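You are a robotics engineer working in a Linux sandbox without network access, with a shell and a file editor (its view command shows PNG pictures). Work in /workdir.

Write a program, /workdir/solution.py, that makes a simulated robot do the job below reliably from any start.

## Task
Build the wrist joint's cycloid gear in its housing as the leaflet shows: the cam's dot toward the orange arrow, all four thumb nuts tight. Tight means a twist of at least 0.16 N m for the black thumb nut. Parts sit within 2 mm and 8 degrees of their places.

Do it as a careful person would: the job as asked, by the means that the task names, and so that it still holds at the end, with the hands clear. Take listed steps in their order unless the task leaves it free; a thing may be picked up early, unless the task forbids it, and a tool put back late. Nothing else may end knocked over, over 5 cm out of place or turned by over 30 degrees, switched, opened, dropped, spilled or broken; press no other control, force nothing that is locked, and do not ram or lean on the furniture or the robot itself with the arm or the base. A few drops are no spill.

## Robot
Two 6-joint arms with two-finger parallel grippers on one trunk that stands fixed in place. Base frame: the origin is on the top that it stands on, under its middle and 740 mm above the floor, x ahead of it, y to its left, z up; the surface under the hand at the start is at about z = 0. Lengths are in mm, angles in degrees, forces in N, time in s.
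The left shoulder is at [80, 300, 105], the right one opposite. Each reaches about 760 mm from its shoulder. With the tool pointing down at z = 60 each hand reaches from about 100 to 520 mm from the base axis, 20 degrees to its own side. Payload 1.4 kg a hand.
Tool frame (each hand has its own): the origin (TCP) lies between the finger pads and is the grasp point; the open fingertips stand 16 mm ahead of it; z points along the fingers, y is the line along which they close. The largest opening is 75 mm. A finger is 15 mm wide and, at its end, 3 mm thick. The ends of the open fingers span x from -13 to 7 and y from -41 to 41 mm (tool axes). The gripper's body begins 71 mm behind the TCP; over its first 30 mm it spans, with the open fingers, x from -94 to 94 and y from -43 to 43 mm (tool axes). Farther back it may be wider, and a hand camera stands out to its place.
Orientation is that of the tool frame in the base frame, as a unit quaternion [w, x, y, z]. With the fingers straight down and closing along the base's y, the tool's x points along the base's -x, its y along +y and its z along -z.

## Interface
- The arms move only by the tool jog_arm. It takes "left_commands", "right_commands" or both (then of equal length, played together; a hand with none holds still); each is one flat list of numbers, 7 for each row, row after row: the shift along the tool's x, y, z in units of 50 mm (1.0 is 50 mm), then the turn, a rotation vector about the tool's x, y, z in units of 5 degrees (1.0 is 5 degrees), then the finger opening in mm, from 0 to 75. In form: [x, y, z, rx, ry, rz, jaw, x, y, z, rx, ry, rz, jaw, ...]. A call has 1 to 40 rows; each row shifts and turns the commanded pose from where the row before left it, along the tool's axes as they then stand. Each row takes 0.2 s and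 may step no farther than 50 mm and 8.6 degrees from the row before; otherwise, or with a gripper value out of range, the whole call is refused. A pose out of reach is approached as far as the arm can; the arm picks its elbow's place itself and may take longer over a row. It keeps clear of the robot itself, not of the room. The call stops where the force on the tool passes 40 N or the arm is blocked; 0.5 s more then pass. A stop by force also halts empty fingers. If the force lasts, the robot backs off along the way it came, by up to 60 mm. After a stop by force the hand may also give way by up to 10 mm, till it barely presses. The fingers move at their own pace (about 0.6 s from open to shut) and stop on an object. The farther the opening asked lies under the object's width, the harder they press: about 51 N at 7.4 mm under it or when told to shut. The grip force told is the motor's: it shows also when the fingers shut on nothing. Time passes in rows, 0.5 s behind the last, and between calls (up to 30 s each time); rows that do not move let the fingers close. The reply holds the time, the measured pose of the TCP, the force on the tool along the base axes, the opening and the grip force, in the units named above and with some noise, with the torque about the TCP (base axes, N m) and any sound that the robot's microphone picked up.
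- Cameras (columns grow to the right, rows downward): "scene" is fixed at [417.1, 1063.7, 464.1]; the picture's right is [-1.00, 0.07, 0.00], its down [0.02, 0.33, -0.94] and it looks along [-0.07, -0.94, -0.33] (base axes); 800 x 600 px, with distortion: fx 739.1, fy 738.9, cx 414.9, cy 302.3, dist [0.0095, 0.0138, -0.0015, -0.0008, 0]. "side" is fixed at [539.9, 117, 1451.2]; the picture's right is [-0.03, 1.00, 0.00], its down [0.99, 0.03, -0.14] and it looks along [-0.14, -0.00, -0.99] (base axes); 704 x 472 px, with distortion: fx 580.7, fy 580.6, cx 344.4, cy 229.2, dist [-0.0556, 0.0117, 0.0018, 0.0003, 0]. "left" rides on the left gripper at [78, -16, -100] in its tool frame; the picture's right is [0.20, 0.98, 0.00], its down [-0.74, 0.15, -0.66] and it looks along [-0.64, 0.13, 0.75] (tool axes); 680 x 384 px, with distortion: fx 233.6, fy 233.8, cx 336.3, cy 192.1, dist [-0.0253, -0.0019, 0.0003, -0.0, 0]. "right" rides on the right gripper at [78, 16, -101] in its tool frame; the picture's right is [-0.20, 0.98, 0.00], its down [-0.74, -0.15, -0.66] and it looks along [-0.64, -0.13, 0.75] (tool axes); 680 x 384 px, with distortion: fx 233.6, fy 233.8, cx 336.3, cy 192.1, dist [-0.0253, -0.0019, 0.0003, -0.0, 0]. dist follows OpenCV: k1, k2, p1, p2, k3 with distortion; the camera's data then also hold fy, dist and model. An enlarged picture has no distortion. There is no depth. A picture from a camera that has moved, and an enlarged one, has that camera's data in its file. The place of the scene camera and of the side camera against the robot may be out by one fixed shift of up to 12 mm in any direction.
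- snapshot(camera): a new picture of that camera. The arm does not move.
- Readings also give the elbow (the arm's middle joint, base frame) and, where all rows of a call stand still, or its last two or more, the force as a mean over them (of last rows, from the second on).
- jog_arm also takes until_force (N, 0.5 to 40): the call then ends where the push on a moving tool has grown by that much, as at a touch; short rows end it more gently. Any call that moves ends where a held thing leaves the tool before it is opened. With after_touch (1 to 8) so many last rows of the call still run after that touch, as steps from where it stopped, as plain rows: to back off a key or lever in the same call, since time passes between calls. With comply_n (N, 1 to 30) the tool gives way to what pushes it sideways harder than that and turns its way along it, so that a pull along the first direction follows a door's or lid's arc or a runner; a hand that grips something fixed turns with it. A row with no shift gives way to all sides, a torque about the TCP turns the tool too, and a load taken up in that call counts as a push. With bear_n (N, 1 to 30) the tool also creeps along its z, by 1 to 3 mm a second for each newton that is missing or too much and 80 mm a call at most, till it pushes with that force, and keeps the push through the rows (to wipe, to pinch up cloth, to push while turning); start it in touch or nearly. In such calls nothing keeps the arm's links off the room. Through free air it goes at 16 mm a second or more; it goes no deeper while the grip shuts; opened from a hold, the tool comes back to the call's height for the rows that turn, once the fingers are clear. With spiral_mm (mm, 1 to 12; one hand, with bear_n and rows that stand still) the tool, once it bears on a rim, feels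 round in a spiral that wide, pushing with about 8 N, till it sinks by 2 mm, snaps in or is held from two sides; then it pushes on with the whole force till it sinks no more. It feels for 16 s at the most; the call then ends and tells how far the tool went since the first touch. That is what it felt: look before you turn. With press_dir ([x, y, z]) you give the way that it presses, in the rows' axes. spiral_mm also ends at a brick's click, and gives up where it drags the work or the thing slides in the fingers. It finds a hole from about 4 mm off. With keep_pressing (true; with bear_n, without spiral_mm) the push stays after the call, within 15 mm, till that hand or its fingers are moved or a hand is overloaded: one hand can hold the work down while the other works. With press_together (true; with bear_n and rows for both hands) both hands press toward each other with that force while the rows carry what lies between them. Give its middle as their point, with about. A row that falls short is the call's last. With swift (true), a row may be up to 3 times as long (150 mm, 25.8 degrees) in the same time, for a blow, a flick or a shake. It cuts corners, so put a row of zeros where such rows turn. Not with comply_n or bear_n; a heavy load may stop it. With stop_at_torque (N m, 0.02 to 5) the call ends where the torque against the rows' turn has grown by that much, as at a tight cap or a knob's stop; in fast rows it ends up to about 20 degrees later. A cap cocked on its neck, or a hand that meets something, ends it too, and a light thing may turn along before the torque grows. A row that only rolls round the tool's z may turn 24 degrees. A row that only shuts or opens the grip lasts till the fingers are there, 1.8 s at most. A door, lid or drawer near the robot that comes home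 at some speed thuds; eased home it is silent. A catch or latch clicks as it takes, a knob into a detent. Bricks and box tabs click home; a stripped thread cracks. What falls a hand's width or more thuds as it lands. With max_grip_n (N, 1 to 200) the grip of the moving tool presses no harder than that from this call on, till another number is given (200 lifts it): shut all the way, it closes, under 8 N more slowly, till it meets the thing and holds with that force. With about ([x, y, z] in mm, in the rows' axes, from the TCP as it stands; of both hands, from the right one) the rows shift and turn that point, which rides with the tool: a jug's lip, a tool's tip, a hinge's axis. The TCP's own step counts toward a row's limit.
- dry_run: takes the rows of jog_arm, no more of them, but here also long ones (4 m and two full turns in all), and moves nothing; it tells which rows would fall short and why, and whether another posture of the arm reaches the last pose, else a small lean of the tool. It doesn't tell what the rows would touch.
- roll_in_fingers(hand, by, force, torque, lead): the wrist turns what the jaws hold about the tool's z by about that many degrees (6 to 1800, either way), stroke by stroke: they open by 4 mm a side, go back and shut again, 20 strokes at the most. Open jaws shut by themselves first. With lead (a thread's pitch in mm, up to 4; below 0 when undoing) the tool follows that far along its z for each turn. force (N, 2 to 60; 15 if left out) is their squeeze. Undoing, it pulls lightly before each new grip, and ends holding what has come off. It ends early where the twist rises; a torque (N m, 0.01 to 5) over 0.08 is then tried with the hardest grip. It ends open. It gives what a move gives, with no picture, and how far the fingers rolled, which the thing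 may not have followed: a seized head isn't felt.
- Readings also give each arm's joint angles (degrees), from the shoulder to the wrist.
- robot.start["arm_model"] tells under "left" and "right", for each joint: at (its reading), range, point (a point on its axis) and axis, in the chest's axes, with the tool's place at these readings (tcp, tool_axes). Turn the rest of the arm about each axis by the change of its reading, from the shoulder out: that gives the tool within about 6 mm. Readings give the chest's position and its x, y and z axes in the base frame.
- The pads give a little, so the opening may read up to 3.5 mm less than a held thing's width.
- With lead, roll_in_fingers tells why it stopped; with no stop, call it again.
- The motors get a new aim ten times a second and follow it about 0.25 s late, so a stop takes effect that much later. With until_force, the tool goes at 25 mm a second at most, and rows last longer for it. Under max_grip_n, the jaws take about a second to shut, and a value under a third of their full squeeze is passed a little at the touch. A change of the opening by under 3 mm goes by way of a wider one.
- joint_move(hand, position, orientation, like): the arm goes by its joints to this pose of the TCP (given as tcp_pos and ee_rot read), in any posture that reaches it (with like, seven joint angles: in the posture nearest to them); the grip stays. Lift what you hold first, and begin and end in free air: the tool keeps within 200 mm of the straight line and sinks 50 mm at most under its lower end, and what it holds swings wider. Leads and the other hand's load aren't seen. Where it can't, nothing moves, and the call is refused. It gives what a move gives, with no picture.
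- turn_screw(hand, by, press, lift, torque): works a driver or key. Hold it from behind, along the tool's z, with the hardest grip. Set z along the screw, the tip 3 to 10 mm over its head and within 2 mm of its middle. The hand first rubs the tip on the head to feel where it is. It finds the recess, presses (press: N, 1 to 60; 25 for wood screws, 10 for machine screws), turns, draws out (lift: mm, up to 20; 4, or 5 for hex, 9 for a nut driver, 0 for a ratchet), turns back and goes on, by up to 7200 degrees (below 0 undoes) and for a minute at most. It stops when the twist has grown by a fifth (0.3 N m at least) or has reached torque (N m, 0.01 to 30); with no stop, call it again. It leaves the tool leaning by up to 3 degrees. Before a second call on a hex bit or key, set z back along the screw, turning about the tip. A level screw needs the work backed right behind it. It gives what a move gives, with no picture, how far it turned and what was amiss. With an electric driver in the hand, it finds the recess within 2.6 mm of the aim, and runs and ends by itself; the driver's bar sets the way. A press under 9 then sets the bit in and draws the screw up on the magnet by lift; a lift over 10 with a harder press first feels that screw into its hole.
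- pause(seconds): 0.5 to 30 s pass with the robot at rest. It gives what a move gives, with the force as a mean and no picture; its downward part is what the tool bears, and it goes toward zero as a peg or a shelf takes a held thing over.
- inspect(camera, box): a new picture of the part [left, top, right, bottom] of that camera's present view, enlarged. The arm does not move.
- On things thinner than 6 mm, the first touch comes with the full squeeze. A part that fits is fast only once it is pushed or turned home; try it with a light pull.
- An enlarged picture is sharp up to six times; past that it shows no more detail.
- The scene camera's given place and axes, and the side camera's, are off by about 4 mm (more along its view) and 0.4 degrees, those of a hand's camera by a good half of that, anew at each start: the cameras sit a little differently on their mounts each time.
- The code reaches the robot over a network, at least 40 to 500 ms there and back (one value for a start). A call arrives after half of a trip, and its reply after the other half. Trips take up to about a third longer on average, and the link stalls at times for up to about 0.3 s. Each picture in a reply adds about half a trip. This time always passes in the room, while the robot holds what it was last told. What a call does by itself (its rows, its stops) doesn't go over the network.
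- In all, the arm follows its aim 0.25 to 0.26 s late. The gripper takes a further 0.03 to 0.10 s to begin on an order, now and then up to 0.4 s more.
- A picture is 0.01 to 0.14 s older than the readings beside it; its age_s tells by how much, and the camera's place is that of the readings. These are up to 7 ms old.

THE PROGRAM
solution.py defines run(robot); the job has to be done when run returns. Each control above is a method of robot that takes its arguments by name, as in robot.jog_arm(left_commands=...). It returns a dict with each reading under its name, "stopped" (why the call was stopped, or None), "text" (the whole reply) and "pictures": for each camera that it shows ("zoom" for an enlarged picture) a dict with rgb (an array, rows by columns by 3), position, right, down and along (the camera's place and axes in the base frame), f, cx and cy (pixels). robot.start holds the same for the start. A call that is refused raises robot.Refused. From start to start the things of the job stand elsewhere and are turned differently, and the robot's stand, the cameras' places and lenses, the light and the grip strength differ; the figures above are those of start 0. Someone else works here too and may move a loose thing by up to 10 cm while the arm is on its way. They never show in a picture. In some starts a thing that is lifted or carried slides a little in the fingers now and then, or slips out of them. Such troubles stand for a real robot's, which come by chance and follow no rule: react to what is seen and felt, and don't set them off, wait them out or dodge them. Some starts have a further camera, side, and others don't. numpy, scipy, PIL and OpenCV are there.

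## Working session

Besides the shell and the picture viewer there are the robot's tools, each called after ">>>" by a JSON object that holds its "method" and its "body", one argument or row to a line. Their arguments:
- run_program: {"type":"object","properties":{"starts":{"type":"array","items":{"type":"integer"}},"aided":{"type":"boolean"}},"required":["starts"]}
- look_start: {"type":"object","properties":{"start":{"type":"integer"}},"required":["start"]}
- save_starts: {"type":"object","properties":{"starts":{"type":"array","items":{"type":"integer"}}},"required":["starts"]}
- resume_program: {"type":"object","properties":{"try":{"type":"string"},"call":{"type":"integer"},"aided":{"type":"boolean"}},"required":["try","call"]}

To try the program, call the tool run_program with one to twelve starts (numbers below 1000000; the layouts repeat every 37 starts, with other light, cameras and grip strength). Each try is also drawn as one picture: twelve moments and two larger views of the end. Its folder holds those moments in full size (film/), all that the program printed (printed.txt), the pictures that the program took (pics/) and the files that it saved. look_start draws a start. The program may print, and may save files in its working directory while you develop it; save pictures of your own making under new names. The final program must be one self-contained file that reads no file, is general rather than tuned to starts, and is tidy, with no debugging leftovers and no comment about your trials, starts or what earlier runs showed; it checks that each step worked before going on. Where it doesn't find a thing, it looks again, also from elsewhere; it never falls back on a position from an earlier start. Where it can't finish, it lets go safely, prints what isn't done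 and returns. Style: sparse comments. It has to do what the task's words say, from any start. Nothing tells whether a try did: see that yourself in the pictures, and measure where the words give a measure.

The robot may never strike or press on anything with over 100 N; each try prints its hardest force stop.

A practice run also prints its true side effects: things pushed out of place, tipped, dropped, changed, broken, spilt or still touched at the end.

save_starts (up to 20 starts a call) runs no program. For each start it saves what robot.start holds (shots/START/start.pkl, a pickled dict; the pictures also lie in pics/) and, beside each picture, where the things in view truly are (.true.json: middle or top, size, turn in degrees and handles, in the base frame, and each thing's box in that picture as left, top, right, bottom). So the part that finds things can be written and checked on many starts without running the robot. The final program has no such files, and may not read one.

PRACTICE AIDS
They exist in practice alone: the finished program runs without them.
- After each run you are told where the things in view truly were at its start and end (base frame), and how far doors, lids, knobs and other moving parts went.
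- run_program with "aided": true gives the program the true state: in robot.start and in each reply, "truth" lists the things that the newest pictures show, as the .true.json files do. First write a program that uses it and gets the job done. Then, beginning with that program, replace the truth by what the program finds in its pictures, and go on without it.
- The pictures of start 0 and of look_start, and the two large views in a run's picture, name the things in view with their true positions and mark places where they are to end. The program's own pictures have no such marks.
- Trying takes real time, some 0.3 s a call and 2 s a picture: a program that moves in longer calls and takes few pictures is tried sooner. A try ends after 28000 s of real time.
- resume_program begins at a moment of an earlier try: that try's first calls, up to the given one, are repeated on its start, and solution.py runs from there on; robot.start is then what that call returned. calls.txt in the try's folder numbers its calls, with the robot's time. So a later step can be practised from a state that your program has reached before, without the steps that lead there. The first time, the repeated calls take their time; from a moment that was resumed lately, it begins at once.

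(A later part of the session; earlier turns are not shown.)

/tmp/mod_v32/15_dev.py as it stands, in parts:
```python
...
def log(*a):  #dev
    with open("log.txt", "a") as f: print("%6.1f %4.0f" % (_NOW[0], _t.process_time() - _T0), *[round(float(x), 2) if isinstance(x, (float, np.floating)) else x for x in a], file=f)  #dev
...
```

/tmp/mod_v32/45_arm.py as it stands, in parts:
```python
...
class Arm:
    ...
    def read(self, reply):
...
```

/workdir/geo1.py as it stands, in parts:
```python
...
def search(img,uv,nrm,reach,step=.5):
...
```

View /workdir/v/a.png

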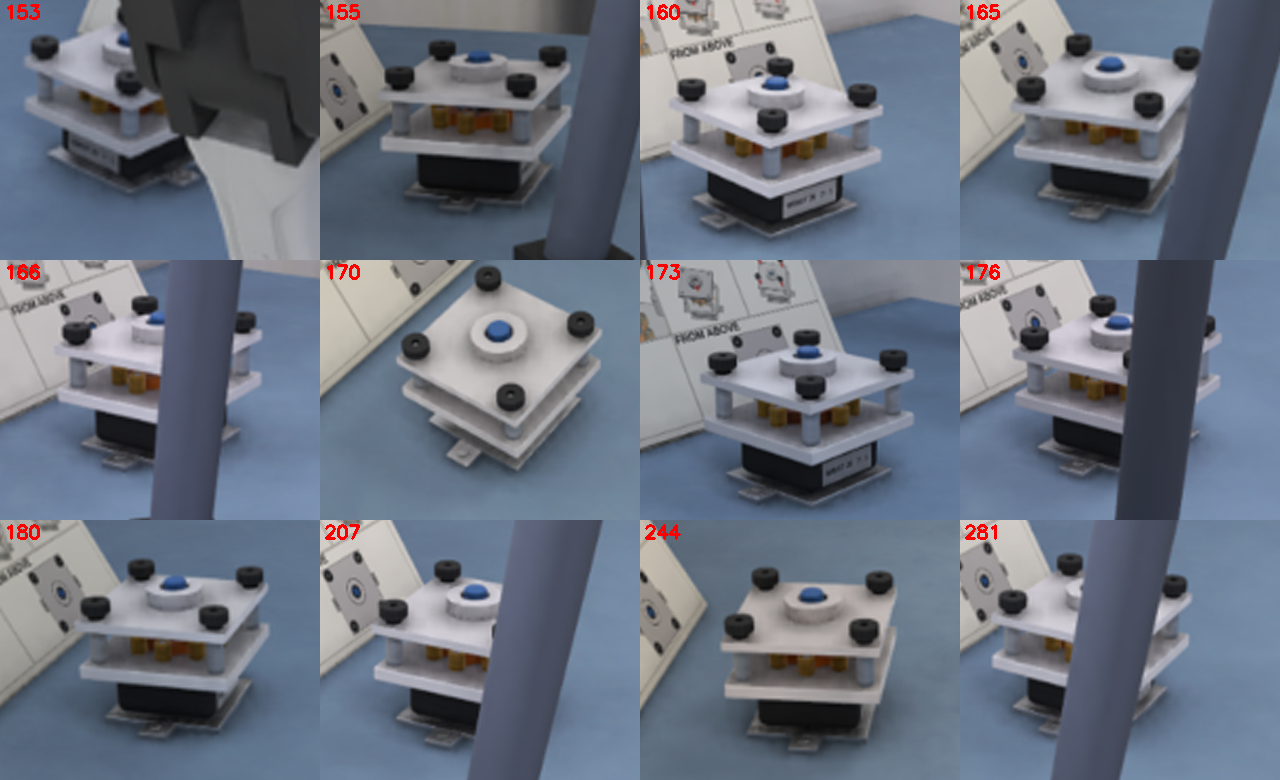

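```bash
cd /workdir && cat mod/85_fitting.py; sed -n 1340,1368p runs/032_start166/log.txt | cut -c1-200
```

```text
# ---------------------------------------------------------------- setting parts in

# Where to aim beside the seat on each try: toward the camera and across, in units of the part's leeway.
TRIALS = [(0, 0), (0, 0), (1, 0), (-1, 0), (0, 1), (0, -1), (1.8, 0), (-1.8, 0), (1, 1), (-1, -1), (1, -1), (-1, 1)]
TIGHT = 0.2
STROKE_STEP = 8 * DEG
NUT_OPENING = NUT.width + 16


class Fitter(Handler):
    def press_home(self, arm, seated, level):
        """Lowers the held part with a light push; tells how far it stays up."""
        lag = arm.aimed() - arm.q
        while True:
            depth = max(level - 12, -4.5)
            path = arm.joints(seated @ shift(z=[(level + depth) / 2, depth]) @ inv(arm.hold)) + lag
            if np.isnan(path).any():
                raise Trouble(f"the {arm.name} arm cannot reach the seat")
            arm.move(path, 6)
            log("    push", depth, step_of(inv(seated) @ arm.held_pose()) / [DEG, DEG, DEG, 1, 1, 1], arm.force)  #dev
            before, level = level, (inv(seated) @ arm.held_pose())[2, 3]
            if before - level < 2 or (level < 1.8 and depth < -4):
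                return level

    def set_in(self, arm, seat):
        """Lines the held part up over its seat by eye and pushes it home; False if it is badly held for that."""
        kind, room = arm.load.kind, self.room
        folds, rise = kind.folds or 36, hover_height(kind, seat)
        places = kind.seats[seat] @ spin(2, np.arange(folds) * 2 * np.pi / folds)
        costs = self.seat_effort(arm, room.housing @ places @ inv(arm.hold), kind.width + 5, rise)
        if not np.isfinite(costs.min()):
            return False
        place = places[costs.argmin()]
        gate = kind.mouth + 2.5 - place[2, 3]
        hover = shift(z=rise) @ room.housing @ place @ inv(arm.hold)
        self.go(arm, self.vantage(arm, hover, apply(room.housing, HOUSING.samples[::3, :3]), [], 0.35))
        log("set", kind.name, seat, arm.name, "q", arm.q / DEG, "cost", costs.min(), "aside", (arm.tool() - hover)[:3, 3])  #dev
        self.study_hold(arm)
        housing = first_seen = self.look_at_housing(arm, room.housing)
        if norm((arm.tool() - hover)[:2, 3]) > 15:
            self.go(arm, arm.joints(hover), 8.0)
        toward = inv(room.housing @ place) @ arm.camera()
        toward = spin(2, np.arctan2(toward[1, 3], toward[0, 3]))
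        for trial in TRIALS:
            aside = shift(*apply(toward, [1.1 * trial[0], 1.1 * trial[1], 0]))
            for look in range(5):
                miss = step_of(inv(housing @ place @ aside) @ arm.held_pose())
                log("  miss", miss / [DEG, DEG, DEG, 1, 1, 1], "lag", (arm.aimed() - arm.q) / DEG)  #dev
                if miss[5] < gate + 3 and norm(miss[3:5]) + abs(miss[2]) * kind.radius * bool(kind.folds) < 0.7 + 0.2 * look:
                    break
                goal = housing @ place @ aside @ shift(z=gate + 6 * (miss[5] > gate + 16)) @ inv(arm.hold)
                if np.isnan(arm.joints(goal)).any():
                    return False
                if miss[5] > gate + 10:
                    arm.nudge(shift(z=3) @ goal)
                arm.settle(goal, 0.6, arm.hold[:3, 3])
                self.study_hold(arm)
                housing = self.look_at_housing(arm, first_seen, 0.35 if kind is COVER else 0.7)
            level = self.press_home(arm, housing @ place @ aside, gate)
            if level < 2.8 and norm((inv(housing @ place) @ arm.held_pose())[:2, 3]) < 3.3:
                log("SEATED", kind.name, TRIALS.index(trial), apply(inv(toward), (inv(housing @ place) @ arm.held_pose())[:3, 3]))  #dev
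                self.release(arm, seat, housing, place)
                return True
            log("STUCK", kind.name, trial, apply(inv(toward), (inv(housing @ place) @ arm.held_pose())[:3, 3]))  #dev
            arm.nudge(housing @ place @ shift(z=gate + 4) @ inv(arm.hold))
            self.study_hold(arm)
            housing = self.look_at_housing(arm, first_seen, 0.35 if kind is COVER else 0.7)
        return False

    def release(self, arm, seat, housing, place):
        """Lets go of a part in its seat, and looks whether it stays there as it should."""
        thing, kind, room = arm.load, arm.load.kind, self.room
        tool = housing @ place @ inv(arm.hold)
        self.let_go(arm, room.housing @ place, 7)
        thing.seat = seat
        arm.steer(shift(z=min(hover_height(kind, seat), 20)) @ tool)
        arm.steer(shift(z=max(hover_height(kind, seat), 35)) @ tool)
        if kind is COVER:
            miss = inv(housing) @ self.look_at_housing(arm, housing, 2.0)
        else:
            miss = self.misfit(arm, thing, self.look_at_housing(arm, housing))
        log("SITS", kind.name, None if miss is None else step_of(miss) / [DEG, DEG, DEG, 1, 1, 1])  #dev
        if miss is None:
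            self.lose(thing)
        elif norm(miss[:3, 3]) > 2.3 or tilt_of(miss) > 4 * DEG:
            thing.seat, thing.pose = None, thing.pose @ miss

    def misfit(self, arm, thing, housing):
        """How a built-in part stands against its pose on the map; None if it does not show."""
        kind, seen = thing.kind, housing @ inv(self.room.housing)
        others = [(HOUSING, housing)] + [(t.kind.shape, seen @ t.pose) for t in self.room.built() if t is not thing]
        expected = seen @ thing.pose
        picture = arm.zoom(cage(expected @ shift(z=-5), kind.radius + 4, kind.height + 14))
        guesses = [(0, expected @ shift(z=z)) for z in (0, -2, 2, 4, 7, 11, 15)]
        fit = best_fit(picture, kind.shape, guesses, [0.02, 0.02, 0.1, 0.6, 0.6, 5], 1.2, others, expected)
        log("  misfit", kind.name, fit.quality, fit.count, show("sits", picture, (kind.shape, fit.pose, others)))  #dev
        return inv(expected) @ fit.pose if fit.quality > 0.55 else None

    # ---- parts that fell on the housing

    def search_gear(self, kind):
        """Looks over the housing from several sides for a missing part."""
        room, spent = self.room, []
        for _ in range(3):
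            arm = self.take_outlook(cage(room.housing @ shift(z=20), 55, 30), [f[:2] for f in room.fixtures()], spent)
            spent.append(arm.camera()[:3, 3])
            self.notice(arm)
            if kind not in self.missing():
                return
            housing = self.look_at_housing(arm, room.housing)
            pose = self.find_on_gear(arm, kind, housing)
            if pose is not None:
                thing = Thing(kind, room.housing @ inv(housing) @ pose)
                room.things.append(thing)
                return self.take_as_seated(thing)

    def find_on_gear(self, arm, kind, housing):
        room, seen = self.room, housing @ inv(self.room.housing)
        parts = [(t.kind, seen @ t.pose) for t in room.things if norm(t.middle() - housing[:3, 3]) < 170]
        others = [(HOUSING, housing)] + [(other.shape, pose) for other, pose in parts]
        picture = arm.zoom(cage(housing, 130 if kind is COVER else 88, 65))
        eye = picture.place[:3, 3]
        if kind is COVER:
            fit = max((fit_fallen(picture, kind, apply(housing, z * UP), 75, []) for z in (35, 62)), key=merit)
            log("  fallen", kind.name, fit.quality, fit.count, show("fallen", picture, (kind.shape, fit.pose)))  #dev
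            return fit.pose if fit.quality > 0.65 else None
        mask = colours(picture, arm.tone)[kind.colour]
        v, u = np.nonzero(mask)
        spots = picture.on_level(np.c_[u, v], housing[2, 3] + 1) if len(u) else np.zeros((0, 3))
        over = solid(boxes=[([-70, -70, 0], [70, 70, 60])]).hides(apply(inv(housing), spots), apply(inv(housing), eye))
        mask[v, u] = over & unhidden(picture, spots, [(o.shape, pose) for o, pose in parts if o.colour == kind.colour])
        pixel = norm(eye - housing[:3, 3]) / picture.f
        mask = cv2.morphologyEx(mask.astype("u1"), cv2.MORPH_OPEN, np.ones((int(1.5 / pixel) + 1,) * 2, "u1"))
        mask = cv2.morphologyEx(mask, cv2.MORPH_CLOSE, np.ones((int(kind.radius / 2 / pixel) + 1,) * 2, "u1"))
        for centre, _, _ in sorted(patches(mask, 0.3 * (kind.radius / pixel) ** 2), key=lambda patch: -patch[1])[:3]:
            ray = np.vstack([picture.on_level([centre], housing[2, 3] + z) for z in range(75, -20, -2)])
            gaps = np.min([distance_to(shape, apply(inv(pose), ray)) for shape, pose in others], 0)
            middle = ray[(gaps < min(kind.radius, kind.height / 2)).argmax() or -1]
            close = arm.zoom(cage(shift(*middle - 12 * UP), 1.7 * kind.radius + 8, 24))
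            fit = fit_fallen(close, kind, middle, 5 + kind.radius / 2, [])
            fit = refine([close], kind.shape, fit.pose, [0.1, 0.1, 0.1, 4, 4, 4], 1.0, others)
            log("  fallen", kind.name, fit.quality, fit.count, apply(inv(housing), kind.middle(fit.pose)), tilt_of(fit.pose) / DEG, apply(inv(housing), middle), show("fallen", close, (kind.shape, fit.pose, others)))  #dev
            if fit.quality > 0.7 and well_seen(close, kind, fit):
                return fit.pose
        return None

    def take_as_seated(self, thing):
        """Counts a part as built in if it has dropped into a free seat."""
        kind, room = thing.kind, self.room
        for seat in set(range(len(kind.seats))) - {t.seat for t in room.built(kind)}:
            place = room.housing @ kind.seats[seat]
            pose = turned_like(thing.pose, place, kind)
            miss = step_of(inv(place) @ pose)
            if norm(miss[3:5]) < 2 and abs(miss[5]) < 3 and norm(miss[:3]) < 6 * DEG:
                thing.seat, thing.pose = seat, place

    # ---- the thumb nuts

    def widest_stroke(self, thing):
        """The arm and the row of grasps, in clockwise order, that turn a nut farthest in one go."""
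        turns, best = -STROKE_STEP * np.arange(90), (0.0, None, None)
        for arm, pitch in product(self.arms, (4, 11, 18, 26, 34)):
            options = grasp(NUT.tips[0], pitch * DEG, turns)
            q = arm.joints(np.array([thing.pose @ shift(z=z) @ options for z in (0, -9, 25)]), 4 * DEG)
            fine = ~np.isnan(q).any((0, 2))
            if fine.any():
                fine[fine] = self.room.clearance(arm, q[0, fine], NUT_OPENING, enough=4) > 2
            first = 0
            for k in range(len(turns)):
                if not fine[k] or (k > first and abs(q[0, k] - q[0, k - 1]).max() > 3 * STROKE_STEP):
                    first = k + 1
                    continue
                score = (k - first) * (1 - 0.005 * abs(pitch - 11)) * (1 - norm(arm.foot - thing.middle()) / 2000)
                best = max(best, (score, arm, options[first:k + 1]), key=lambda option: option[0])
        if best[0] < 2:
            raise Trouble("a thumb nut cannot be turned")
        return best[1:]

    def tighten(self, thing):
        """Runs a nut down its stud, stroke by stroke, till it bears on the cover and takes the twist."""
        room, (arm, options) = self.room, self.widest_stroke(thing)
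        log("tighten", thing.seat, arm.name, len(options))  #dev
        arm.jaw, housing = NUT_OPENING, room.housing
        self.go(arm, arm.joints(shift(z=25) @ thing.pose @ options[0]))
        twisted = False
        for _ in range(int(14 * 2 * np.pi / STROKE_STEP / len(options))):
            housing = self.look_at_housing(arm, housing)
            miss = self.misfit(arm, thing, housing)
            if miss is None:
                raise Trouble("a thumb nut does not show on its stud")
            thing.pose = thing.pose @ shift(z=miss[2, 3])
            level = thing.pose[2, 3] - PLATE_HEIGHT - NUT_SEAT
            log("NUT", level, miss[:2, 3], twisted)  #dev
            pose = housing @ inv(room.housing) @ thing.pose
            if twisted and level < 1.8:
                thing.tight = True
                arm.steer(shift(z=35) @ arm.tool())
                return
            arm.steer(pose @ options[0])
            arm.settle(pose @ options[0], 1.0)
            arm.grip(NUT.width - 8)
            done, twisted = self.stroke(arm, pose, options, level)
            arm.grip(NUT_OPENING)
            back = arm.joints(pose @ shift(z=1) @ options[done::-1])
            arm.play(back[~np.isnan(back[:, 0])])
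            arm.trim_aim()
        raise Trouble("a thumb nut does not come tight")

    def stroke(self, arm, pose, options, level):
        """Turns the gripped nut, slowly where it may meet the cover; tells how far, and whether it came tight."""
        path = arm.joints(pose @ shift(z=-3) @ options)
        if np.isnan(path).any() or not arm.holds():
            raise Trouble("a thumb nut is not gripped")
        free = int((level - 1.5) / THREAD_PITCH * 2 * np.pi / STROKE_STEP)
        done, twists = 0, [0.0]
        while done < len(path) - 1:
            last = min(max(free, done + (1 if twists[-1] > TIGHT / 2 else 2)), len(path) - 1)
            arm.play(path[done + 1:last + 1])
            done = last
            log("    turn", done, arm.torque, arm.width, (inv(pose @ options[done]) @ arm.tool())[:3, 3], (arm.aimed() - arm.q) / DEG)  #dev
            if done < free and arm.torque[2] < 0.3:
                arm.drags.append(arm.torque[2])
            twists.append(arm.torque[2] - np.median(arm.drags[-9:]))
            if min(twists[-2:]) > TIGHT:
                return done, True
        return done, False


1582.3  208   look 0.78 241 [ 0.03  0.02 -0.01 -0.31 -0.09 -0.03] 410
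1582.3  208   misfit thumb nut 1.0 100 411
1582.3  208 NUT 1.37 [-0.61 -0.18] False
1584.2  208     steer [-0.47  0.9   6.42] -> [-0.06 -1.56 -7.45] lag [ 0.04  1.64 -4.31  4.55 -0.29 -0.41] [-2.3  1.7  2.1]
1585.1  208     settle [-0.05  1.75  7.43] -> [-0.65  1.01  6.39]
1585.9  208     settle [-0.65  1.01  6.39] -> [-0.97 -1.2   6.12]
1586.7  208     settle [-0.97 -1.2   6.12] -> [-1.22 -3.27  5.35]
1588.9  208     turn 2 [0.35 0.2  0.06] 21.7 [ 0.68 -0.85  6.87] [-0.03  1.3  -3.14  4.16  0.57 -1.18]
1589.9  208     turn 4 [0.08 0.07 0.04] 21.7 [ 0.43 -1.05  7.2 ] [-0.02  0.93 -2.69  3.91  0.44 -0.27]
1590.9  208     turn 6 [-0.05 -0.12  0.02] 21.7 [ 0.01 -0.68  7.76] [-0.21  0.77 -2.58  4.04 -0.28 -0.3 ]
1591.9  208     turn 8 [-0.05  0.12  0.05] 21.7 [-0.21 -0.59  7.84] [-0.2   0.84 -2.78  4.37 -0.59  0.21]
1592.9  208     turn 10 [-0.08  0.14  0.02] 21.7 [ 0.02 -0.17  8.33] [-0.29  0.83 -2.95  4.55 -1.07  0.66]
1593.9  208     turn 12 [-0.05  0.19  0.1 ] 21.7 [0.1  0.27 8.56] [-0.41  0.94 -3.21  4.75 -1.78  0.62]
1595.0  208     turn 14 [-0.08  0.4   0.05] 21.7 [-0.46 -0.08  9.35] [-0.17  1.03 -3.36  4.7  -1.86  0.91]
1596.0  208     turn 16 [-0.12  0.29  0.03] 21.7 [0.48 0.81 9.12] [-0.42  0.86 -3.14  3.88 -2.51  0.52]
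1596.8  208     turn 17 [0.01 0.39 0.1 ] 21.7 [0.39 0.71 9.32] [-0.3   1.22 -3.69  4.26 -2.33  1.4 ]
1602.0  208   look 0.79 236 [ 0.07  0.02  0.02  0.46 -0.01 -0.3 ] 412
1602.0  209   misfit thumb nut 1.0 100 413
1602.0  209 NUT 0.97 [-0.65 -0.05] False
1603.9  209     steer [ 0.01 -0.58  6.16] -> [-0.53  0.35 -6.82] lag [-0.1   2.17 -4.95  4.87 -0.41 -0.85] [-3.5  2.8  2.8]
1604.7  209     settle [ 0.41 -0.14  6.8 ] -> [-0.42  0.06  6.14]
1605.5  209     settle [-0.42  0.06  6.14] -> [-0.54 -2.04  5.66]
1606.3  209     settle [-0.54 -2.04  5.66] -> [-0.74 -1.92  4.87]
1608.3  209     turn 2 [0.1  0.14 0.01] 21.2 [ 1.39 -0.63  6.24] [ 0.16  1.5  -3.43  4.23  0.87 -0.81]
1609.3  209     turn 4 [-0.02  0.1   0.06] 21.2 [ 0.99 -0.68  6.55] [ 0.02  1.39 -3.34  4.44  0.38 -0.55]
1610.3  209     turn 6 [-0.1   0.    0.01] 21.2 [ 0.88 -0.72  6.79] [-0.1   1.2  -3.12  4.35 -0.11 -0.04]
1611.3  209     turn 8 [-0.17  0.08  0.03] 21.2 [ 0.69 -0.4   6.85] [-0.14  1.14 -3.09  4.39 -0.33  0.35]
1612.3  209     turn 10 [-0.06  0.15  0.09] 21.2 [ 0.48 -0.21  7.28] [-0.26  1.42 -3.72  5.21 -0.91  0.71]
1613.3  209     turn 12 [0.02 0.25 0.01] 21.2 [ 0.27 -0.75  7.7 ] [-0.22  1.1  -3.2   4.46 -1.46  0.59]
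```

```bash
cd /workdir && grep -n -E "PLAN|put |SLID|TROUBLE|LOST|sight thumb" runs/032_start244/log.txt | sed -n '/thumb/,$p' | cut -c1-190 | awk 'NR<=20 || (NR>30 && NR<75) || NR>205'
```

```text
1849:2518.4  483 PLAN thumb nut 0 2.5 True 10.0
1851:2521.9  484 sight thumb nut right  q [ 2.52 21.4  91.32 62.8   0.77 24.84] moved [ 0.    0.   -0.   -0.02 -2.53  0.18] lag [-0.48  0.73  0.09 -0.11 -0.43  0.03]
1900:2567.5  488 PLAN thumb nut 1 0.53 True 10.0
1904:2574.7  488 sight thumb nut right  q [-24.51  20.14  92.47  53.52  -0.37  -2.29] moved [ 0.    0.    0.    0.07 -2.02  0.44] lag [-0.58  0.24  0.28 -0.37 -0.26  0.11]
1954:2619.3  492 PLAN thumb nut 2 4.8 True 10.0
1956:2624.3  492 sight thumb nut right  q [ 3.75 46.58 59.18 28.37  2.04  5.37] moved [ 0.    0.   -0.    3.85  1.56 -0.82] lag [-0.51  0.45  0.24 -0.56  0.1   0.01]
2000:2663.7  495 PLAN thumb nut 3 inf False 10.0
2016:2686.9  499 sight thumb nut right  q [ 10.49  69.01  49.46 -12.2   -2.23  70.08] moved [ 0.    0.   -0.   -0.98  1.14  1.64] lag [-0.31  0.08  0.33 -0.43 -0.13  0.32]
2068:2727.0  504 PLAN thumb nut 3 inf False 10.0
2092:2749.3  507 sight thumb nut right  q [  9.87  66.63  55.87 -19.22  -2.05  62.37] moved [ 0.    0.    0.   -4.91  4.76  1.62] lag [-0.39 -0.09  0.21 -0.15 -0.13  0.24]
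2153:2795.5  515 PLAN thumb nut 3 inf False 10.0
2173:2814.7  519 sight thumb nut right  q [ 10.43  65.91  55.65 -15.02   9.93  74.49] moved [ 0.    0.    0.   -0.64  2.16  1.75] lag [-0.36  0.07  0.16 -0.26 -0.49  0.24]
2223:2857.3  523 PLAN thumb nut 3 inf False 10.0
2229:2868.8  527 sight thumb nut right  q [   5.34   66.75   47.56   -2.23  -37.84 -103.74] moved [ 0.    0.    0.   -0.86 -3.02 -1.13] lag [-0.19  0.54 -0.05 -0.45 -0.24  0.33]
2257:2892.2  530 PLAN thumb nut 3 inf False 10.0
2266:2898.9  533 sight thumb nut right  q [   4.75   63.92   50.47    0.93  -37.09 -105.6 ] moved [ 0.    0.    0.   -0.25  2.78 -1.68] lag [-0.17  0.39  0.22 -0.29  0.19  0.16]
2297:2925.8  536 PLAN thumb nut 3 inf False 10.0
2301:2933.0  539 sight thumb nut right  q [   3.46   58.2    58.33    2.32  -36.15 -107.96] moved [ 0.    0.    0.   -0.53  2.11 -1.28] lag [-0.08  0.67  0.13 -0.53  0.34  0.47]
2330:2956.2  542 PLAN thumb nut 3 inf False 10.0
2334:2969.4  547 sight thumb nut right  q [  1.17  57.02  58.6    3.9  -15.49  97.9 ] moved [ 0.    0.   -0.   -1.47  3.59  0.93] lag [-0.27  0.32  0.9  -1.09 -0.    0.27]
```

```bash
cd /workdir && grep -n -B5 -A1 "TROUBLE" runs/032_start207/log.txt | cut -c1-250 | head -70
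```

```text
90- 138.3   57   ident cam 0 0.99 120 [161.88 198.24   6.5 ] 120.49 61
91- 138.3   57 sight cam right  q [80.05 43.37 55.76 59.06 -3.37 -7.56] moved [ 0.    0.   -1.08  2.84 -5.02  4.  ] lag [ 0.19  0.28 -0.03 -0.08  0.02 -0.06]
92- 140.9   57     steer [  1.1    9.68 -23.81] -> [-0.74 -2.24  1.72] lag [-0.01  0.42 -0.33 -0.34  0.16  0.32] [ 0.1 -0.9  0.7]
93- 141.9   57   ! right hand out of reach, approached as far as the arm can: row 2 (row 2: the arm would meet the other arm; short by 8.0 mm and 0.0 degrees)
94- 142.8   57 ANEW [-0.03 -0.02 -0.06  0.08 -0.01 -0.02]
95: 142.8   57 TROUBLE the right arm was stopped: out of reach
96- 142.8   58 PLAN cam 0 3.69 True 10.0
97- 145.2   59   ident cam 0 1.0 120 [162.96 197.69   6.29] 120.41 62
98- 145.2   59 sight cam right  q [79.94 46.06 51.62 60.7  -3.3  -7.18] moved [ 0.    0.   -0.08 -1.02 -0.65  4.  ] lag [ 0.13 -0.58  0.91 -0.41  0.22  0.42]
99- 147.9   59     steer [  0.03   2.27 -21.16] -> [-1.11 -0.5   0.54] lag [-0.04  0.22 -0.27  0.05  0.22 -0.06] [0.9 4.1 1.4]
100- 148.9   59   ! right hand out of reach, approached as far as the arm can: row 2 (row 2: the arm would meet the other arm; short by 7.0 mm and 0.0 degrees)
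101- 149.8   59 ANEW [-0.03  0.16 -0.55  0.39 -0.01 -0.02]
102: 149.8   59 TROUBLE the right arm was stopped: out of reach
103- 149.8   60 PLAN cam 0 2.8 True 10.0
104- 152.2   61   ident cam 0 0.98 119 [162.92 197.47   6.63] 120.39 63
105- 152.2   61 sight cam right  q [79.88 45.82 52.85 59.86 -3.31 -6.82] moved [ 0.    0.   -0.02 -0.16  0.14  4.  ] lag [ 0.05 -0.45 -0.1   0.35  0.21  0.  ]
106- 154.7   61     steer [ -0.06   3.05 -17.61] -> [-0.67  0.33  3.26] lag [ 0.02  0.36  0.07 -0.09  0.28 -0.09] [-0.1  0.3  0.7]
107- 155.8   61   ! right hand out of reach, approached as far as the arm can: row 2 (row 2: the arm would meet the other arm; short by 7.0 mm and 0.0 degrees)
108- 156.7   61 ANEW [ 0.08 -0.08  0.01 -0.03  0.07 -0.1 ]
109: 156.7   61 TROUBLE the right arm was stopped: out of reach
110- 156.7   62 PLAN cam 0 3.32 True 10.0
111- 159.3   63   ident cam 0 0.99 120 [162.95 197.63   6.22] 120.66 64
112- 159.3   63 sight cam right  q [ 79.61  46.17  50.66  61.96  -5.79 -16.49] moved [ 0.    0.    0.27  0.11 -0.11  4.  ] lag [-0.05  0.02 -0.37  0.74 -0.39 -0.25]
113- 161.9   63     steer [ -1.47   2.56 -20.41] -> [0.61 0.1  3.78] lag [-0.03  0.38  0.15 -0.17 -0.29 -0.02] [-0.2  1.1  0.6]
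114- 162.7   63   ! right hand out of reach, approached as far as the arm can: row 1 (row 1: the arm would meet the other arm; short by 3.0 mm and 0.0 degrees)
115- 163.6   63 ANEW [-0.04  0.01 -0.22 -0.01 -0.16 -0.09]
116: 163.6   63 TROUBLE the right arm was stopped: out of reach
117- 163.6   64 PLAN cam 0 3.2 True 10.0
118- 166.3   65   ident cam 0 0.99 119 [162.04 197.94   6.54] 120.44 65
119- 166.3   65 sight cam right  q [79.77 45.77 52.42 60.36 -3.34 -7.23] moved [ 0.    0.   -0.22  0.74  0.63  4.  ] lag [ 0.15 -0.42  0.34 -0.15  0.16  0.17]
120- 168.9   65     steer [ -2.     4.15 -19.8 ] -> [1.11 0.54 3.46] lag [ 0.12  0.12  0.54 -0.38  0.11  0.33] [-1.3 -3.5 -0.5]
121- 170.0   65   ! right hand out of reach, approached as far as the arm can: row 2 (row 2: the arm would meet the other arm; short by 8.0 mm and 0.0 degrees)
122- 170.8   65 ANEW [ 0.06  0.06 -0.04  0.06  0.1  -0.05]
123: 170.8   65 TROUBLE the right arm was stopped: out of reach
124- 170.8   67 PLAN cam 0 3.44 True 10.0
--
130- 178.6   67     settle [-0.   -0.36 -2.37] -> [-0.   -0.36 -2.37]
131- 178.6   68   ident cam 0 0.99 119 [163.1  197.6    6.45] 120.61 67
132- 178.6   68   again [-0.49 -0.14  0.  ]
133- 180.2   68   ! right hand out of reach, approached as far as the arm can: row 1 (row 1: the arm would meet the other arm; short by 4.0 mm and 0.0 degrees)
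134- 181.0   68 ANEW [ 0.04  0.02 -0.08  0.06  0.01  0.03]
135: 181.0   68 TROUBLE the right arm was stopped: out of reach
136- 181.0   69 PLAN cam 0 3.33 True 10.0
137- 183.6   70   ident cam 0 0.99 119 [161.91 197.79   6.78] 120.37 68
138- 183.6   70 sight cam right  q [79.68 46.11 52.19 60.28 -3.32 -7.36] moved [ 0.    0.   -0.16  0.9   1.43  4.  ] lag [ 0.17 -0.68  0.44 -0.01  0.17  0.36]
139- 186.2   70     steer [ -3.24   3.14 -18.16] -> [0.36 0.32 3.85] lag [ 0.07  0.32  0.26 -0.24  0.2   0.33] [ 0.1  0.4 -1.4]
140- 187.2   70   ! right hand out of reach, approached as far as the arm can: row 2 (row 2: the arm would meet the other arm; short by 8.0 mm and 0.0 degrees)
141- 188.1   70 ANEW [-0.01  0.18 -0.57  0.39 -0.   -0.01]
142: 188.1   70 TROUBLE the right arm was stopped: out of reach
143- 188.1   72 PLAN cam 0 4.28 True 10.0
```

```bash
cd /workdir && grep -n -E "PLAN|put |SLID|TROUBLE|LOST|sight " runs/032_start244/log.txt | cut -c1-170 | awk 'NR<=12 || (NR>28 && NR<80)'; grep -c "put" runs/032_start244/log.txt; grep "put " runs/032_start244/log.txt | awk '{print $4}' | sort | uniq -c
```

```text
122: 164.2   67 PLAN cam 0 2.47 True 10.0
125: 174.8   67 TROUBLE the right arm was stopped: out of reach
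126: 174.8   68 PLAN cam 0 3.53 True 10.0
128: 177.9   69 sight cam right  q [ 78.44  36.49  71.04  44.89  -9.45 -17.69] moved [ 0.    0.   -1.06 -3.42  1.92  4.  ] lag [-0.09 -0.04 -0.71  0.44 -0.19 -0.1 ]
139: 191.3   69   SLID [-0.51 -1.36  0.09  0.28  0.57  7.14]
144: 201.3   72   put cam [125.46  79.29   3.99] 0.14 off [0.39 1.67 5.09]
146: 204.4   74 PLAN cam 0 1.04 True 10.0
151: 208.7   75 sight cam right  q [ 83.4   23.14  88.57  57.5   -7.1  -43.41] moved [ 0.    0.    2.01 -0.21 -1.24  4.  ] lag [ 0.26  0.53 -0.7   0.37  0.12 -0.05]
169: 235.1   79   put cam [125.44  79.3    2.78] 0.02 off [-0.93 -0.67  5.47]
171: 238.2   81 PLAN cam 0 0.83 True 10.0
176: 242.0   83 sight cam right  q [ 83.09  23.56  88.57  55.43  -4.37 -23.76] moved [ 0.    0.   -0.48 -2.35 -0.65  4.  ] lag [ 0.18 -0.03 -0.41  0.23  0.14  0.11]
194: 268.2   87   put cam [109.81  63.83   3.17] 0.08 off [-0.5   0.29  5.  ]
289: 414.8  123 sight cam right  q [ 85.09  19.56  94.18  53.15  -2.21 -12.06] moved [ 0.    0.    0.12 -1.68 -1.19  4.  ] lag [ 0.04  0.12 -0.6   0.2  -0.13 -0.  ]
300: 429.0  123   SLID [ 1.04 -0.45  0.34 -0.46  1.54  5.37]
307: 439.9  128   put cam [109.82  63.83   3.69] 0.15 off [0.26 0.52 4.88]
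309: 442.9  129 PLAN cam 0 0.8 True 10.0
311: 445.9  130 sight cam right  q [ 85.13  19.85  93.81  53.52  -2.2  -11.79] moved [ 0.    0.   -0.76 -0.8  -0.6   4.  ] lag [-0.   -0.17 -0.23 -0.18 -0.14 -0.21]
325: 468.0  134   put cam [109.82  63.83   3.63] 0.16 off [-0.31  0.08  4.53]
327: 471.5  136 PLAN cam 0 0.8 True 10.0
329: 474.2  137 sight cam right  q [ 85.07  19.86  93.81  53.44  -2.28 -11.99] moved [ 0.    0.   -0.98 -1.91 -0.85  4.  ] lag [ 0.05 -0.18 -0.23 -0.1  -0.06 -0.04]
342: 495.7  141   put cam [109.78  63.83   2.08] 0.11 off [-0.33 -0.48  6.07]
344: 498.9  143 PLAN cam 0 0.8 True 10.0
346: 501.8  144 sight cam right  q [ 85.07  19.67  94.04  53.14  -2.3  -12.23] moved [ 0.    0.   -0.2  -1.26 -1.81  4.  ] lag [ 0.06  0.   -0.46  0.2  -0.05  0.11]
357: 515.7  145   SLID [ 0.73 -0.31  0.33  0.38  0.51  4.46]
362: 525.1  148   put cam [109.8   63.83   3.26] 0.01 off [ 0.19 -0.53  5.08]
364: 528.9  149 PLAN cam 0 0.8 True 10.0
366: 531.4  150 sight cam right  q [ 85.11  19.62  94.01  53.2   -2.13 -12.13] moved [ 0.    0.   -0.16 -1.35 -1.27  4.  ] lag [ 0.02  0.06 -0.43  0.16 -0.24 -0.1 ]
381: 554.1  153   put cam [109.8   63.83   3.5 ] 0.0 off [-0.35  0.11  4.55]
383: 557.2  155 PLAN cam 0 0.8 True 10.0
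385: 559.5  155 sight cam right  q [ 85.09  19.58  94.2   52.99  -2.29 -12.19] moved [ 0.    0.   -0.66 -0.32 -2.09  4.  ] lag [ 0.03  0.09 -0.62  0.35 -0.04  0.21]
400: 581.9  158   put cam [109.8   63.83   2.81] 0.04 off [ 0.24 -0.05  5.48]
402: 585.0  160 PLAN cam 0 0.8 True 10.0
404: 587.5  161 sight cam right  q [ 85.05  19.82  94.05  53.18  -2.21 -12.23] moved [ 0.    0.   -0.37 -0.26 -1.83  4.  ] lag [ 0.08 -0.14 -0.48  0.17 -0.16  0.01]
418: 609.2  164   put cam [109.78  63.83   3.31] 0.14 off [-0.49  0.25  4.92]
420: 612.3  166 PLAN cam 0 0.8 True 10.0
422: 614.8  166 sight cam right  q [ 85.11  19.81  94.07  53.21  -2.25 -12.15] moved [ 0.    0.   -0.41 -0.78 -0.93  4.  ] lag [ 0.02 -0.14 -0.49  0.13 -0.1   0.09]
437: 637.8  170   put cam [109.8   63.83   3.33] 0.01 off [-0.22 -1.13  5.1 ]
439: 641.0  171 PLAN cam 0 0.8 True 10.0
441: 643.4  172 sight cam right  q [ 85.01  19.89  94.18  53.21  -2.2  -11.64] moved [ 0.    0.   -0.58 -2.37 -1.49  4.  ] lag [ 0.11 -0.22 -0.59  0.1  -0.06  0.07]
458: 665.9  175   put cam [109.8   63.83   3.32] 0.03 off [-0.01 -0.36  4.93]
460: 669.0  177 PLAN cam 0 0.8 True 10.0
462: 671.4  177 sight cam right  q [ 85.    19.65  94.06  53.37  -2.27 -11.99] moved [ 0.    0.    0.91 -1.28 -2.09  4.  ] lag [ 0.12  0.03 -0.48 -0.04 -0.01  0.29]
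477: 694.1  181   put cam [109.83  63.83   2.62] 0.21 off [-0.24 -0.4   5.61]
479: 697.2  182 PLAN cam 0 0.8 True 10.0
481: 699.7  183 sight cam right  q [ 85.04  19.74  93.94  53.27  -2.19 -11.81] moved [ 0.    0.   -0.2  -0.86 -2.28  4.  ] lag [ 0.09 -0.07 -0.36  0.06 -0.12 -0.03]
520: 738.5  187 PLAN roller 0 2.77 True 10.0
522: 743.4  187 sight roller right  q [ 24.23 -28.31 143.05  30.38 -13.87 -19.01] moved [ 0.    0.   -0.    0.98 -1.48  2.06] lag [-0.11 -0.4   0.42 -0.04 -0.2  -0.01]
564: 781.0  191 PLAN roller 1 1.04 True 10.0
568: 785.7  192 sight roller right  q [ 9.82 20.12 85.21 61.94  5.28 31.78] moved [ 0.    0.    0.    0.23 -0.93 -0.47] lag [-0.36 -0.14  0.26  0.07 -0.12  0.14]
608: 823.7  195 PLAN roller 2 1.24 True 10.0
610: 830.3  196 sight roller right  q [ 49.73  19.25  94.15  59.63  -9.16 -67.11] moved [ 0.    0.   -0.   -0.94 -1.15  1.73] lag [ 0.45  0.3  -0.26 -0.22  0.09  0.4 ]
625: 855.6  199   put roller [218.11 -45.68   2.21] 0.21 off [-0.41  0.16  2.12]
627: 858.8  201 PLAN roller 2 0.93 True 10.0
631: 861.7  201 sight roller right  q [ 49.59   9.42 107.1   49.7    0.37   2.11] moved [ 0.    0.    0.    0.25 -0.3   1.89] lag [-0.23  0.28 -0.39  0.12 -0.23  0.1 ]
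664: 894.1  205 PLAN roller 3 0.94 True 10.0
666: 899.3  205 sight roller right  q [ 39.26 -17.28 131.84  52.05   3.54  21.55] moved [ 0.    0.    0.    2.55 10.11  1.76] lag [-0.   -0.02  0.23 -0.06 -0.    0.27]
708: 937.8  210 PLAN roller 4 0.73 True 10.0
710: 943.0  210 sight roller right  q [ 60.52   4.37 112.8   49.47   0.04   3.07] moved [ 0.    0.   -0.    0.63 -0.36  3.46] lag [ 0.11 -0.15  0.16 -0.41  0.28  0.17]
748: 976.8  215 PLAN roller 5 0.65 True 10.0
750: 981.7  215 sight roller right  q [ 71.94   2.67 114.81  48.99   0.37   4.58] moved [ 0.    0.   -0.   -0.33  1.41  4.  ] lag [ 0.24 -0.12 -0.06 -0.05  0.26  0.4 ]
765:1005.4  219   put roller [171.67   1.26   2.68] 0.05 off [-0.43 -0.65  3.  ]
767:1008.9  221 PLAN roller 5 0.65 True 10.0
769:1012.0  221 sight roller right  q [ 72.31   9.54 107.2   49.9    0.46   4.54] moved [ 0.    0.   -0.    0.92 -2.45  4.  ] lag [-0.08 -0.22 -0.05 -0.14  0.15  0.37]
64
     18 cam
     45 roller
      1 thumb
```

```bash
cd /workdir && grep -E "calib" runs/032_start244/log.txt | cut -c1-250; sed -n 328,343p runs/032_start244/log.txt | cut -c1-200; sed -n 748,766p runs/032_start244/log.txt | cut -c1-200; cat > /tmp/fl.py <<'EOF'
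import glob,re,sys,numpy as np
np.set_printoptions(precision=1,suppress=True,linewidth=200)
rows=[]
for f in sorted(glob.glob('/workdir/runs/02[678]_*/log.txt')+glob.glob('/workdir/runs/03[2-9]_*/log.txt')):
    L=open(f).read().split('\n'); last=None; pend=None
    for l in L:
        m=re.search(r'ident (.+?) 0 ([\d.]+) (\d+) \[(.*?)\]',l)
        if m: last=(m[1],float(m[2]),np.array(m[4].split(),float))
        m=re.search(r'sight (.+?) (left|right) (\w*) q \[(.*?)\] moved \[(.*?)\]',l)
        if m and last and last[0]==m[1] and not m[3] and last[1]>.85: pend=(f.split('/')[-2],m[1],m[2],last[2],np.array(m[4].split(),float))
        elif m: pend=None
        m=re.search(r'  hold (.+?) ([\d.]+) (\d+) \[(.*?)\]',l)
        if m and pend:
            rows.append(pend+(np.array(m[4].split(),float),float(m[2]),slid)); pend=None
        slid=re.search(r'SLID \[(.*?)\]',l); slid=np.array(slid[1].split(),float)[5] if slid else 0
z=np.array([r[3][2] for r in rows]); h=np.array([-r[5][2]+r[7] for r in rows])
print(len(z),np.percentile(z,[0,1,5,25,50,75,95,99,100]))
for a,b in ((-20,-6),(-6,-4),(-4,-2),(-2,0),(0,2),(2,4),(4,6),(6,8),(8,20)):
    k=(z>=a)&(z<b)
    if k.any(): print(a,b,k.sum(),'part higher in fingers by',np.percentile(h[k],[5,25,50,75,95]),'excess',np.mean(z[k]-z[k].clip(-4,4)).round(1))
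from collections import defaultdict
D=defaultdict(list)
for r,hh in zip(rows,h):
    if abs(r[3][2])>4: D[r[0],r[2]].append((r[1][0],*r[3].round().astype(int).tolist(),round(hh,1)))
for k,v in D.items(): print(k,len(v),v[:4])
EOF
python3 /tmp/fl.py
```

```text
  45.9   17 calib right [ 0.    0.54 -0.79  4.02 -0.35 -3.39] [13.87  1.6  -4.04] [-0.34 -0.04 -0.17] [ 1.03 -1.42  0.53] chi [ 3.99  4.98 16.16  7.47  7.68 12.18]
  86.8   32 calib left [ 0.93  0.45  1.4  -0.01  1.38 -2.46] [1.66 4.28 3.46] [-0.15 -0.18  0.28] [ 0.49 -0.87 -3.01] chi [5.61 3.09 9.26 7.33 2.45 2.49]
 474.2  137   ident cam 0 0.99 119 [108.89  61.95   7.86] 39.24 123
 474.2  137 sight cam right  q [ 85.07  19.86  93.81  53.44  -2.28 -11.99] moved [ 0.    0.   -0.98 -1.91 -0.85  4.  ] lag [ 0.05 -0.18 -0.23 -0.1  -0.06 -0.04]
 477.5  137     steer [ -1.67   2.09 -19.86] -> [0.46 0.09 1.49] lag [ 0.08  0.23  0.03 -0.08  0.12  0.39] [0.2 0.1 0.3]
 478.9  137     steer [ -0.64   1.03 -14.44] -> [0.46 0.2  2.35] lag [ 0.1   0.41 -0.02 -0.05  0.12  0.24] [-0.2  0.4 -0.1]
 479.8  137     settle [-0.49  0.01 -5.35] -> [-0.22  0.2   0.03]
 479.8  137   at [ 0.19 -0.2  -0.01] lag [ 0.09  0.05  0.23 -0.31  0.12  0.46]
 481.4  137   soft 20.2 9.4
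 482.4  137   width 19.5 56.5 [-0.2   0.12  0.3 ]
 484.0  137     steer [ 0.44 -1.95 20.19] -> [ 0.28 -0.91 -3.05] lag [ 0.11 -0.7   0.26 -0.36  0.09 -0.05] [-0.5 -0.5 -0.9]
 485.8  137     steer [ 0.03 -0.99 24.97] -> [ 0.14 -0.56  0.1 ] lag [ 0.19 -0.49 -0.01 -0.21  0.27  0.18] [ 0.1 -2.3 -1. ]
 485.8  137   hold cam 1.0 77 [-2.47 -0.08 -4.05] [ 0.71 -0.24  0.24] 124
 491.4  141   hold cam 1.0 77 [-2.46 -0.08 -4.05] [ 0.69 -0.24  0.23] 125
 493.8  141     steer [  0.42   3.8  -30.03] -> [-0.6   0.15  1.9 ] lag [-0.01  0.22  0.15 -0.23  0.2   0.02] [-0.3 -0.8  0.3]
 495.7  141     steer [  0.43   0.8  -15.86] -> [-0.33 -0.48  8.07] lag [ 0.03  0.84  1.18 -1.91  0.39  0.08] [-0.1  1.   5.6]
 495.7  141   put cam [109.78  63.83   2.08] 0.11 off [-0.33 -0.48  6.07]
 498.9  141     steer [ 0.8  -3.42 37.36] -> [ 0.31 -0.48 -3.71] lag [ 0.08 -0.28 -0.48  0.5   0.09  0.13] [ 0.4 -0.3 -0.2]
 976.8  215 PLAN roller 5 0.65 True 10.0
 981.7  215   ident roller 0 0.98 100 [161.59 -27.61   4.67] 0.0 221
 981.7  215 sight roller right  q [ 71.94   2.67 114.81  48.99   0.37   4.58] moved [ 0.    0.   -0.   -0.33  1.41  4.  ] lag [ 0.24 -0.12 -0.06 -0.05  0.26  0.4 ]
 984.5  215     steer [ -0.01   4.36 -21.1 ] -> [ 0.67 -0.05  2.07] lag [ 0.24  0.13  0.35 -0.46  0.28  0.4 ] [ 0.7 -0.1  0.8]
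 985.8  215     steer [ -0.28   1.11 -15.02] -> [0.52 0.43 2.24] lag [ 0.18  0.08  0.45 -0.51  0.27  0.34] [-0.4  0.   0.6]
 986.8  215     settle [-0.4  -0.2  -5.23] -> [ 0.46  0.05 -0.63]
 987.7  215     settle [ 0.46  0.05 -0.63] -> [-0.48  0.43  1.12]
 988.7  215     settle [-0.48  0.43  1.12] -> [ 0.29 -0.29  1.78]
 988.7  215   at [0.14 0.38 1.79] lag [ 0.02 -0.42  0.23 -0.1   0.14  0.47]
 991.0  215   soft 13.4 7.2
 992.1  215   width 12.6 58.1 [ 0.38 -0.14  1.13]
 993.7  215     steer [-0.66 -1.42 21.1 ] -> [ 0.2  -1.14 -2.04] lag [ 0.09 -0.48  0.03 -0.17 -0.01  0.07] [-0.6 -0.8 -1.4]
 995.3  215     steer [-0.85 -0.66 23.96] -> [ 0.52  0.19 -0.11] lag [ 0.24 -0.61  0.14 -0.21  0.15  0.33] [0.  0.2 0. ]
 995.3  215   hold roller 1.0 57 [-1.91 -0.02 -2.3 ] [ 0.67 -0.24  0.  ] 222
1001.0  219   hold roller 0.95 57 [-1.95 -0.01 -2.22] [ 0.72 -0.27 -0.  ] 223
1003.4  219     steer [  0.49   4.78 -29.18] -> [0.87 0.38 1.23] lag [ 0.2  -0.18  0.52 -0.5   0.18  0.18] [-0.3 -0.6  0.5]
1005.4  219     steer [ -0.7    0.57 -15.19] -> [-0.43 -0.65  5.  ] lag [ 0.16  0.4   1.   -1.54  0.18  0.15] [ 0.  -0.2  5.5]
1005.4  219   put roller [171.67   1.26   2.68] 0.05 off [-0.43 -0.65  3.  ]
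1008.9  219     steer [-0.17 -3.4  39.85] -> [ 0.05 -0.32 -2.63] lag [ 0.05 -0.64  0.14 -0.13  0.06  0.05] [ 0.8 -0.1 -0.5]
758 [-5.8 -3.4 -2.5 -0.7  0.8  3.1  6.4  7.9 10.7]
-6 -4 3 part higher in fingers by [-1.2 -1.1 -1.  -1.  -1. ] excess -1.1
-4 -2 65 part higher in fingers by [-1.3 -0.1  0.3  0.7  1.6] excess 0.0
-2 0 196 part higher in fingers by [-1.3 -0.5  0.   0.5  1.3] excess 0.0
0 2 228 part higher in fingers by [-0.9 -0.2  0.2  0.6  1.1] excess 0.0
2 4 123 part higher in fingers by [-0.8 -0.2  0.3  0.6  1.3] excess 0.0
4 6 67 part higher in fingers by [0.1 1.  1.6 2.4 3. ] excess 1.1
6 8 72 part higher in fingers by [1.9 3.  3.5 4.  4.4] excess 2.8
8 20 4 part higher in fingers by [2.2 4.2 6.1 7.2 7.3] excess 5.6
('027_start112', 'left') 1 [('t', 187, -86, 4, np.float64(0.1))]
('027_start113', 'right') 8 [('r', 390, 75, 4, np.float64(0.6)), ('r', 263, 80, 5, np.float64(1.8)), ('r', 233, 48, 5, np.float64(1.6)), ('r', 232, 26, 4, np.float64(1.0))]
('027_start114', 'left') 2 [('t', 2, 78, 7, np.float64(0.9)), ('t', 206, -192, 5, np.float64(1.0))]
('027_start123', 'left') 1 [('r', 359, 262, -4, np.float64(-1.2))]
('027_start124', 'left') 1 [('t', 223, -211, 6, np.float64(2.4))]
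('027_start127', 'left') 2 [('b', 221, -197, 6, np.float64(2.3)), ('t', 41, -142, 6, np.float64(1.6))]
('027_start130', 'left') 2 [('f', 125, -10, 6, np.float64(0.8)), ('b', 159, -1, 5, np.float64(-0.1))]
('027_start130', 'right') 1 [('b', 0, -164, 4, np.float64(-0.2))]
('027_start133', 'right') 5 [('c', 162, 197, 9, np.float64(5.0)), ('c', 127, 82, 7, np.float64(2.7)), ('c', 126, 80, 7, np.float64(2.7)), ('r', 127, 12, 5, np.float64(1.6))]
('028_start132', 'right') 3 [('r', 160, 3, 4, np.float64(0.9)), ('r', 108, 35, 5, np.float64(2.8)), ('r', 111, 29, 5, np.float64(2.1))]
('028_start137', 'left') 1 [('f', 286, -229, 6, np.float64(1.4))]
('028_start140', 'right') 1 [('d', 165, 190, 6, np.float64(2.4))]
('028_start141', 'left') 3 [('f', 105, -132, 6, np.float64(1.6)), ('b', 257, -248, 7, np.float64(2.0)), ('t', 64, -53, 6, np.float64(1.8))]
('028_start142', 'left') 3 [('b', 126, 39, 5, np.float64(0.9)), ('t', 144, -78, 5, np.float64(0.7)), ('t', 190, -190, 6, np.float64(2.9))]
('028_start143', 'right') 5 [('c', 160, 101, 5, np.float64(1.1)), ('r', 312, 141, 4, np.float64(0.5)), ('r', 97, 68, 5, np.float64(1.9)), ('r', 230, 211, 6, np.float64(2.5))]
('028_start144', 'right') 1 [('t', -5, -76, 6, np.float64(2.1))]
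('028_start145', 'left') 1 [('b', 5, -114, 8, np.float64(3.4))]
('028_start146', 'right') 1 [('d', 315, 165, 4, np.float64(-0.5))]
('028_start147', 'left') 1 [('t', 68, -49, 6, np.float64(0.7))]
('032_start155', 'right') 2 [('r', 230, 233, 5, np.float64(1.6)), ('d', 74, -76, 5, np.float64(0.1))]
('032_start165', 'right') 4 [('r', 89, -124, 4, np.float64(1.5)), ('r', 48, 122, 6, np.float64(2.9)), ('r', 79, 91, 5, np.float64(2.3)), ('r', 93, 78, 5, np.float64(1.8))]
('032_start166', 'right') 3 [('r', 137, 94, 5, np.float64(2.3)), ('r', 73, 140, 6, np.float64(3.0)), ('r', 139, 72, 4, np.float64(0.6))]
('032_start170', 'right') 6 [('c', 125, 22, 6, np.float64(2.5)), ('r', 160, -25, 5, np.float64(1.6)), ('r', 186, 81, 6, np.float64(3.0)), ('r', 173, 67, 6, np.float64(2.2))]
('032_start173', 'left') 2 [('t', 265, -154, 5, np.float64(1.9)), ('t', 84, -127, 7, np.float64(2.8))]
('032_start176', 'right') 1 [('c', 161, 188, 5, np.float64(1.6))]
('032_start180', 'right') 4 [('c', 159, 101, 5, np.float64(1.3)), ('r', 281, 163, 4, np.float64(1.3)), ('r', 96, 68, 5, np.float64(1.5)), ('r', 228, 211, 6, np.float64(2.6))]
('032_start207', 'right') 5 [('c', 164, 199, 7, np.float64(3.3)), ('c', 125, 84, 5, np.float64(1.1)), ('r', 61, -107, 4, np.float64(1.5)), ('c', 518, -326, -5, np.float64(-1.0))]
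('032_start244', 'right') 67 [('c', 161, 195, 11, np.float64(7.1)), ('c', 127, 79, 8, np.float64(4.2)), ('c', 124, 77, 8, np.float64(4.0)), ('c', 109, 63, 8, np.float64(4.2))]
('032_start281', 'right') 9 [('c', 160, 195, 10, np.float64(7.4)), ('c', 123, 74, 8, np.float64(4.1)), ('c', 108, 63, 8, np.float64(1.7)), ('r', 162, -25, 5, np.float64(1.2))]
```

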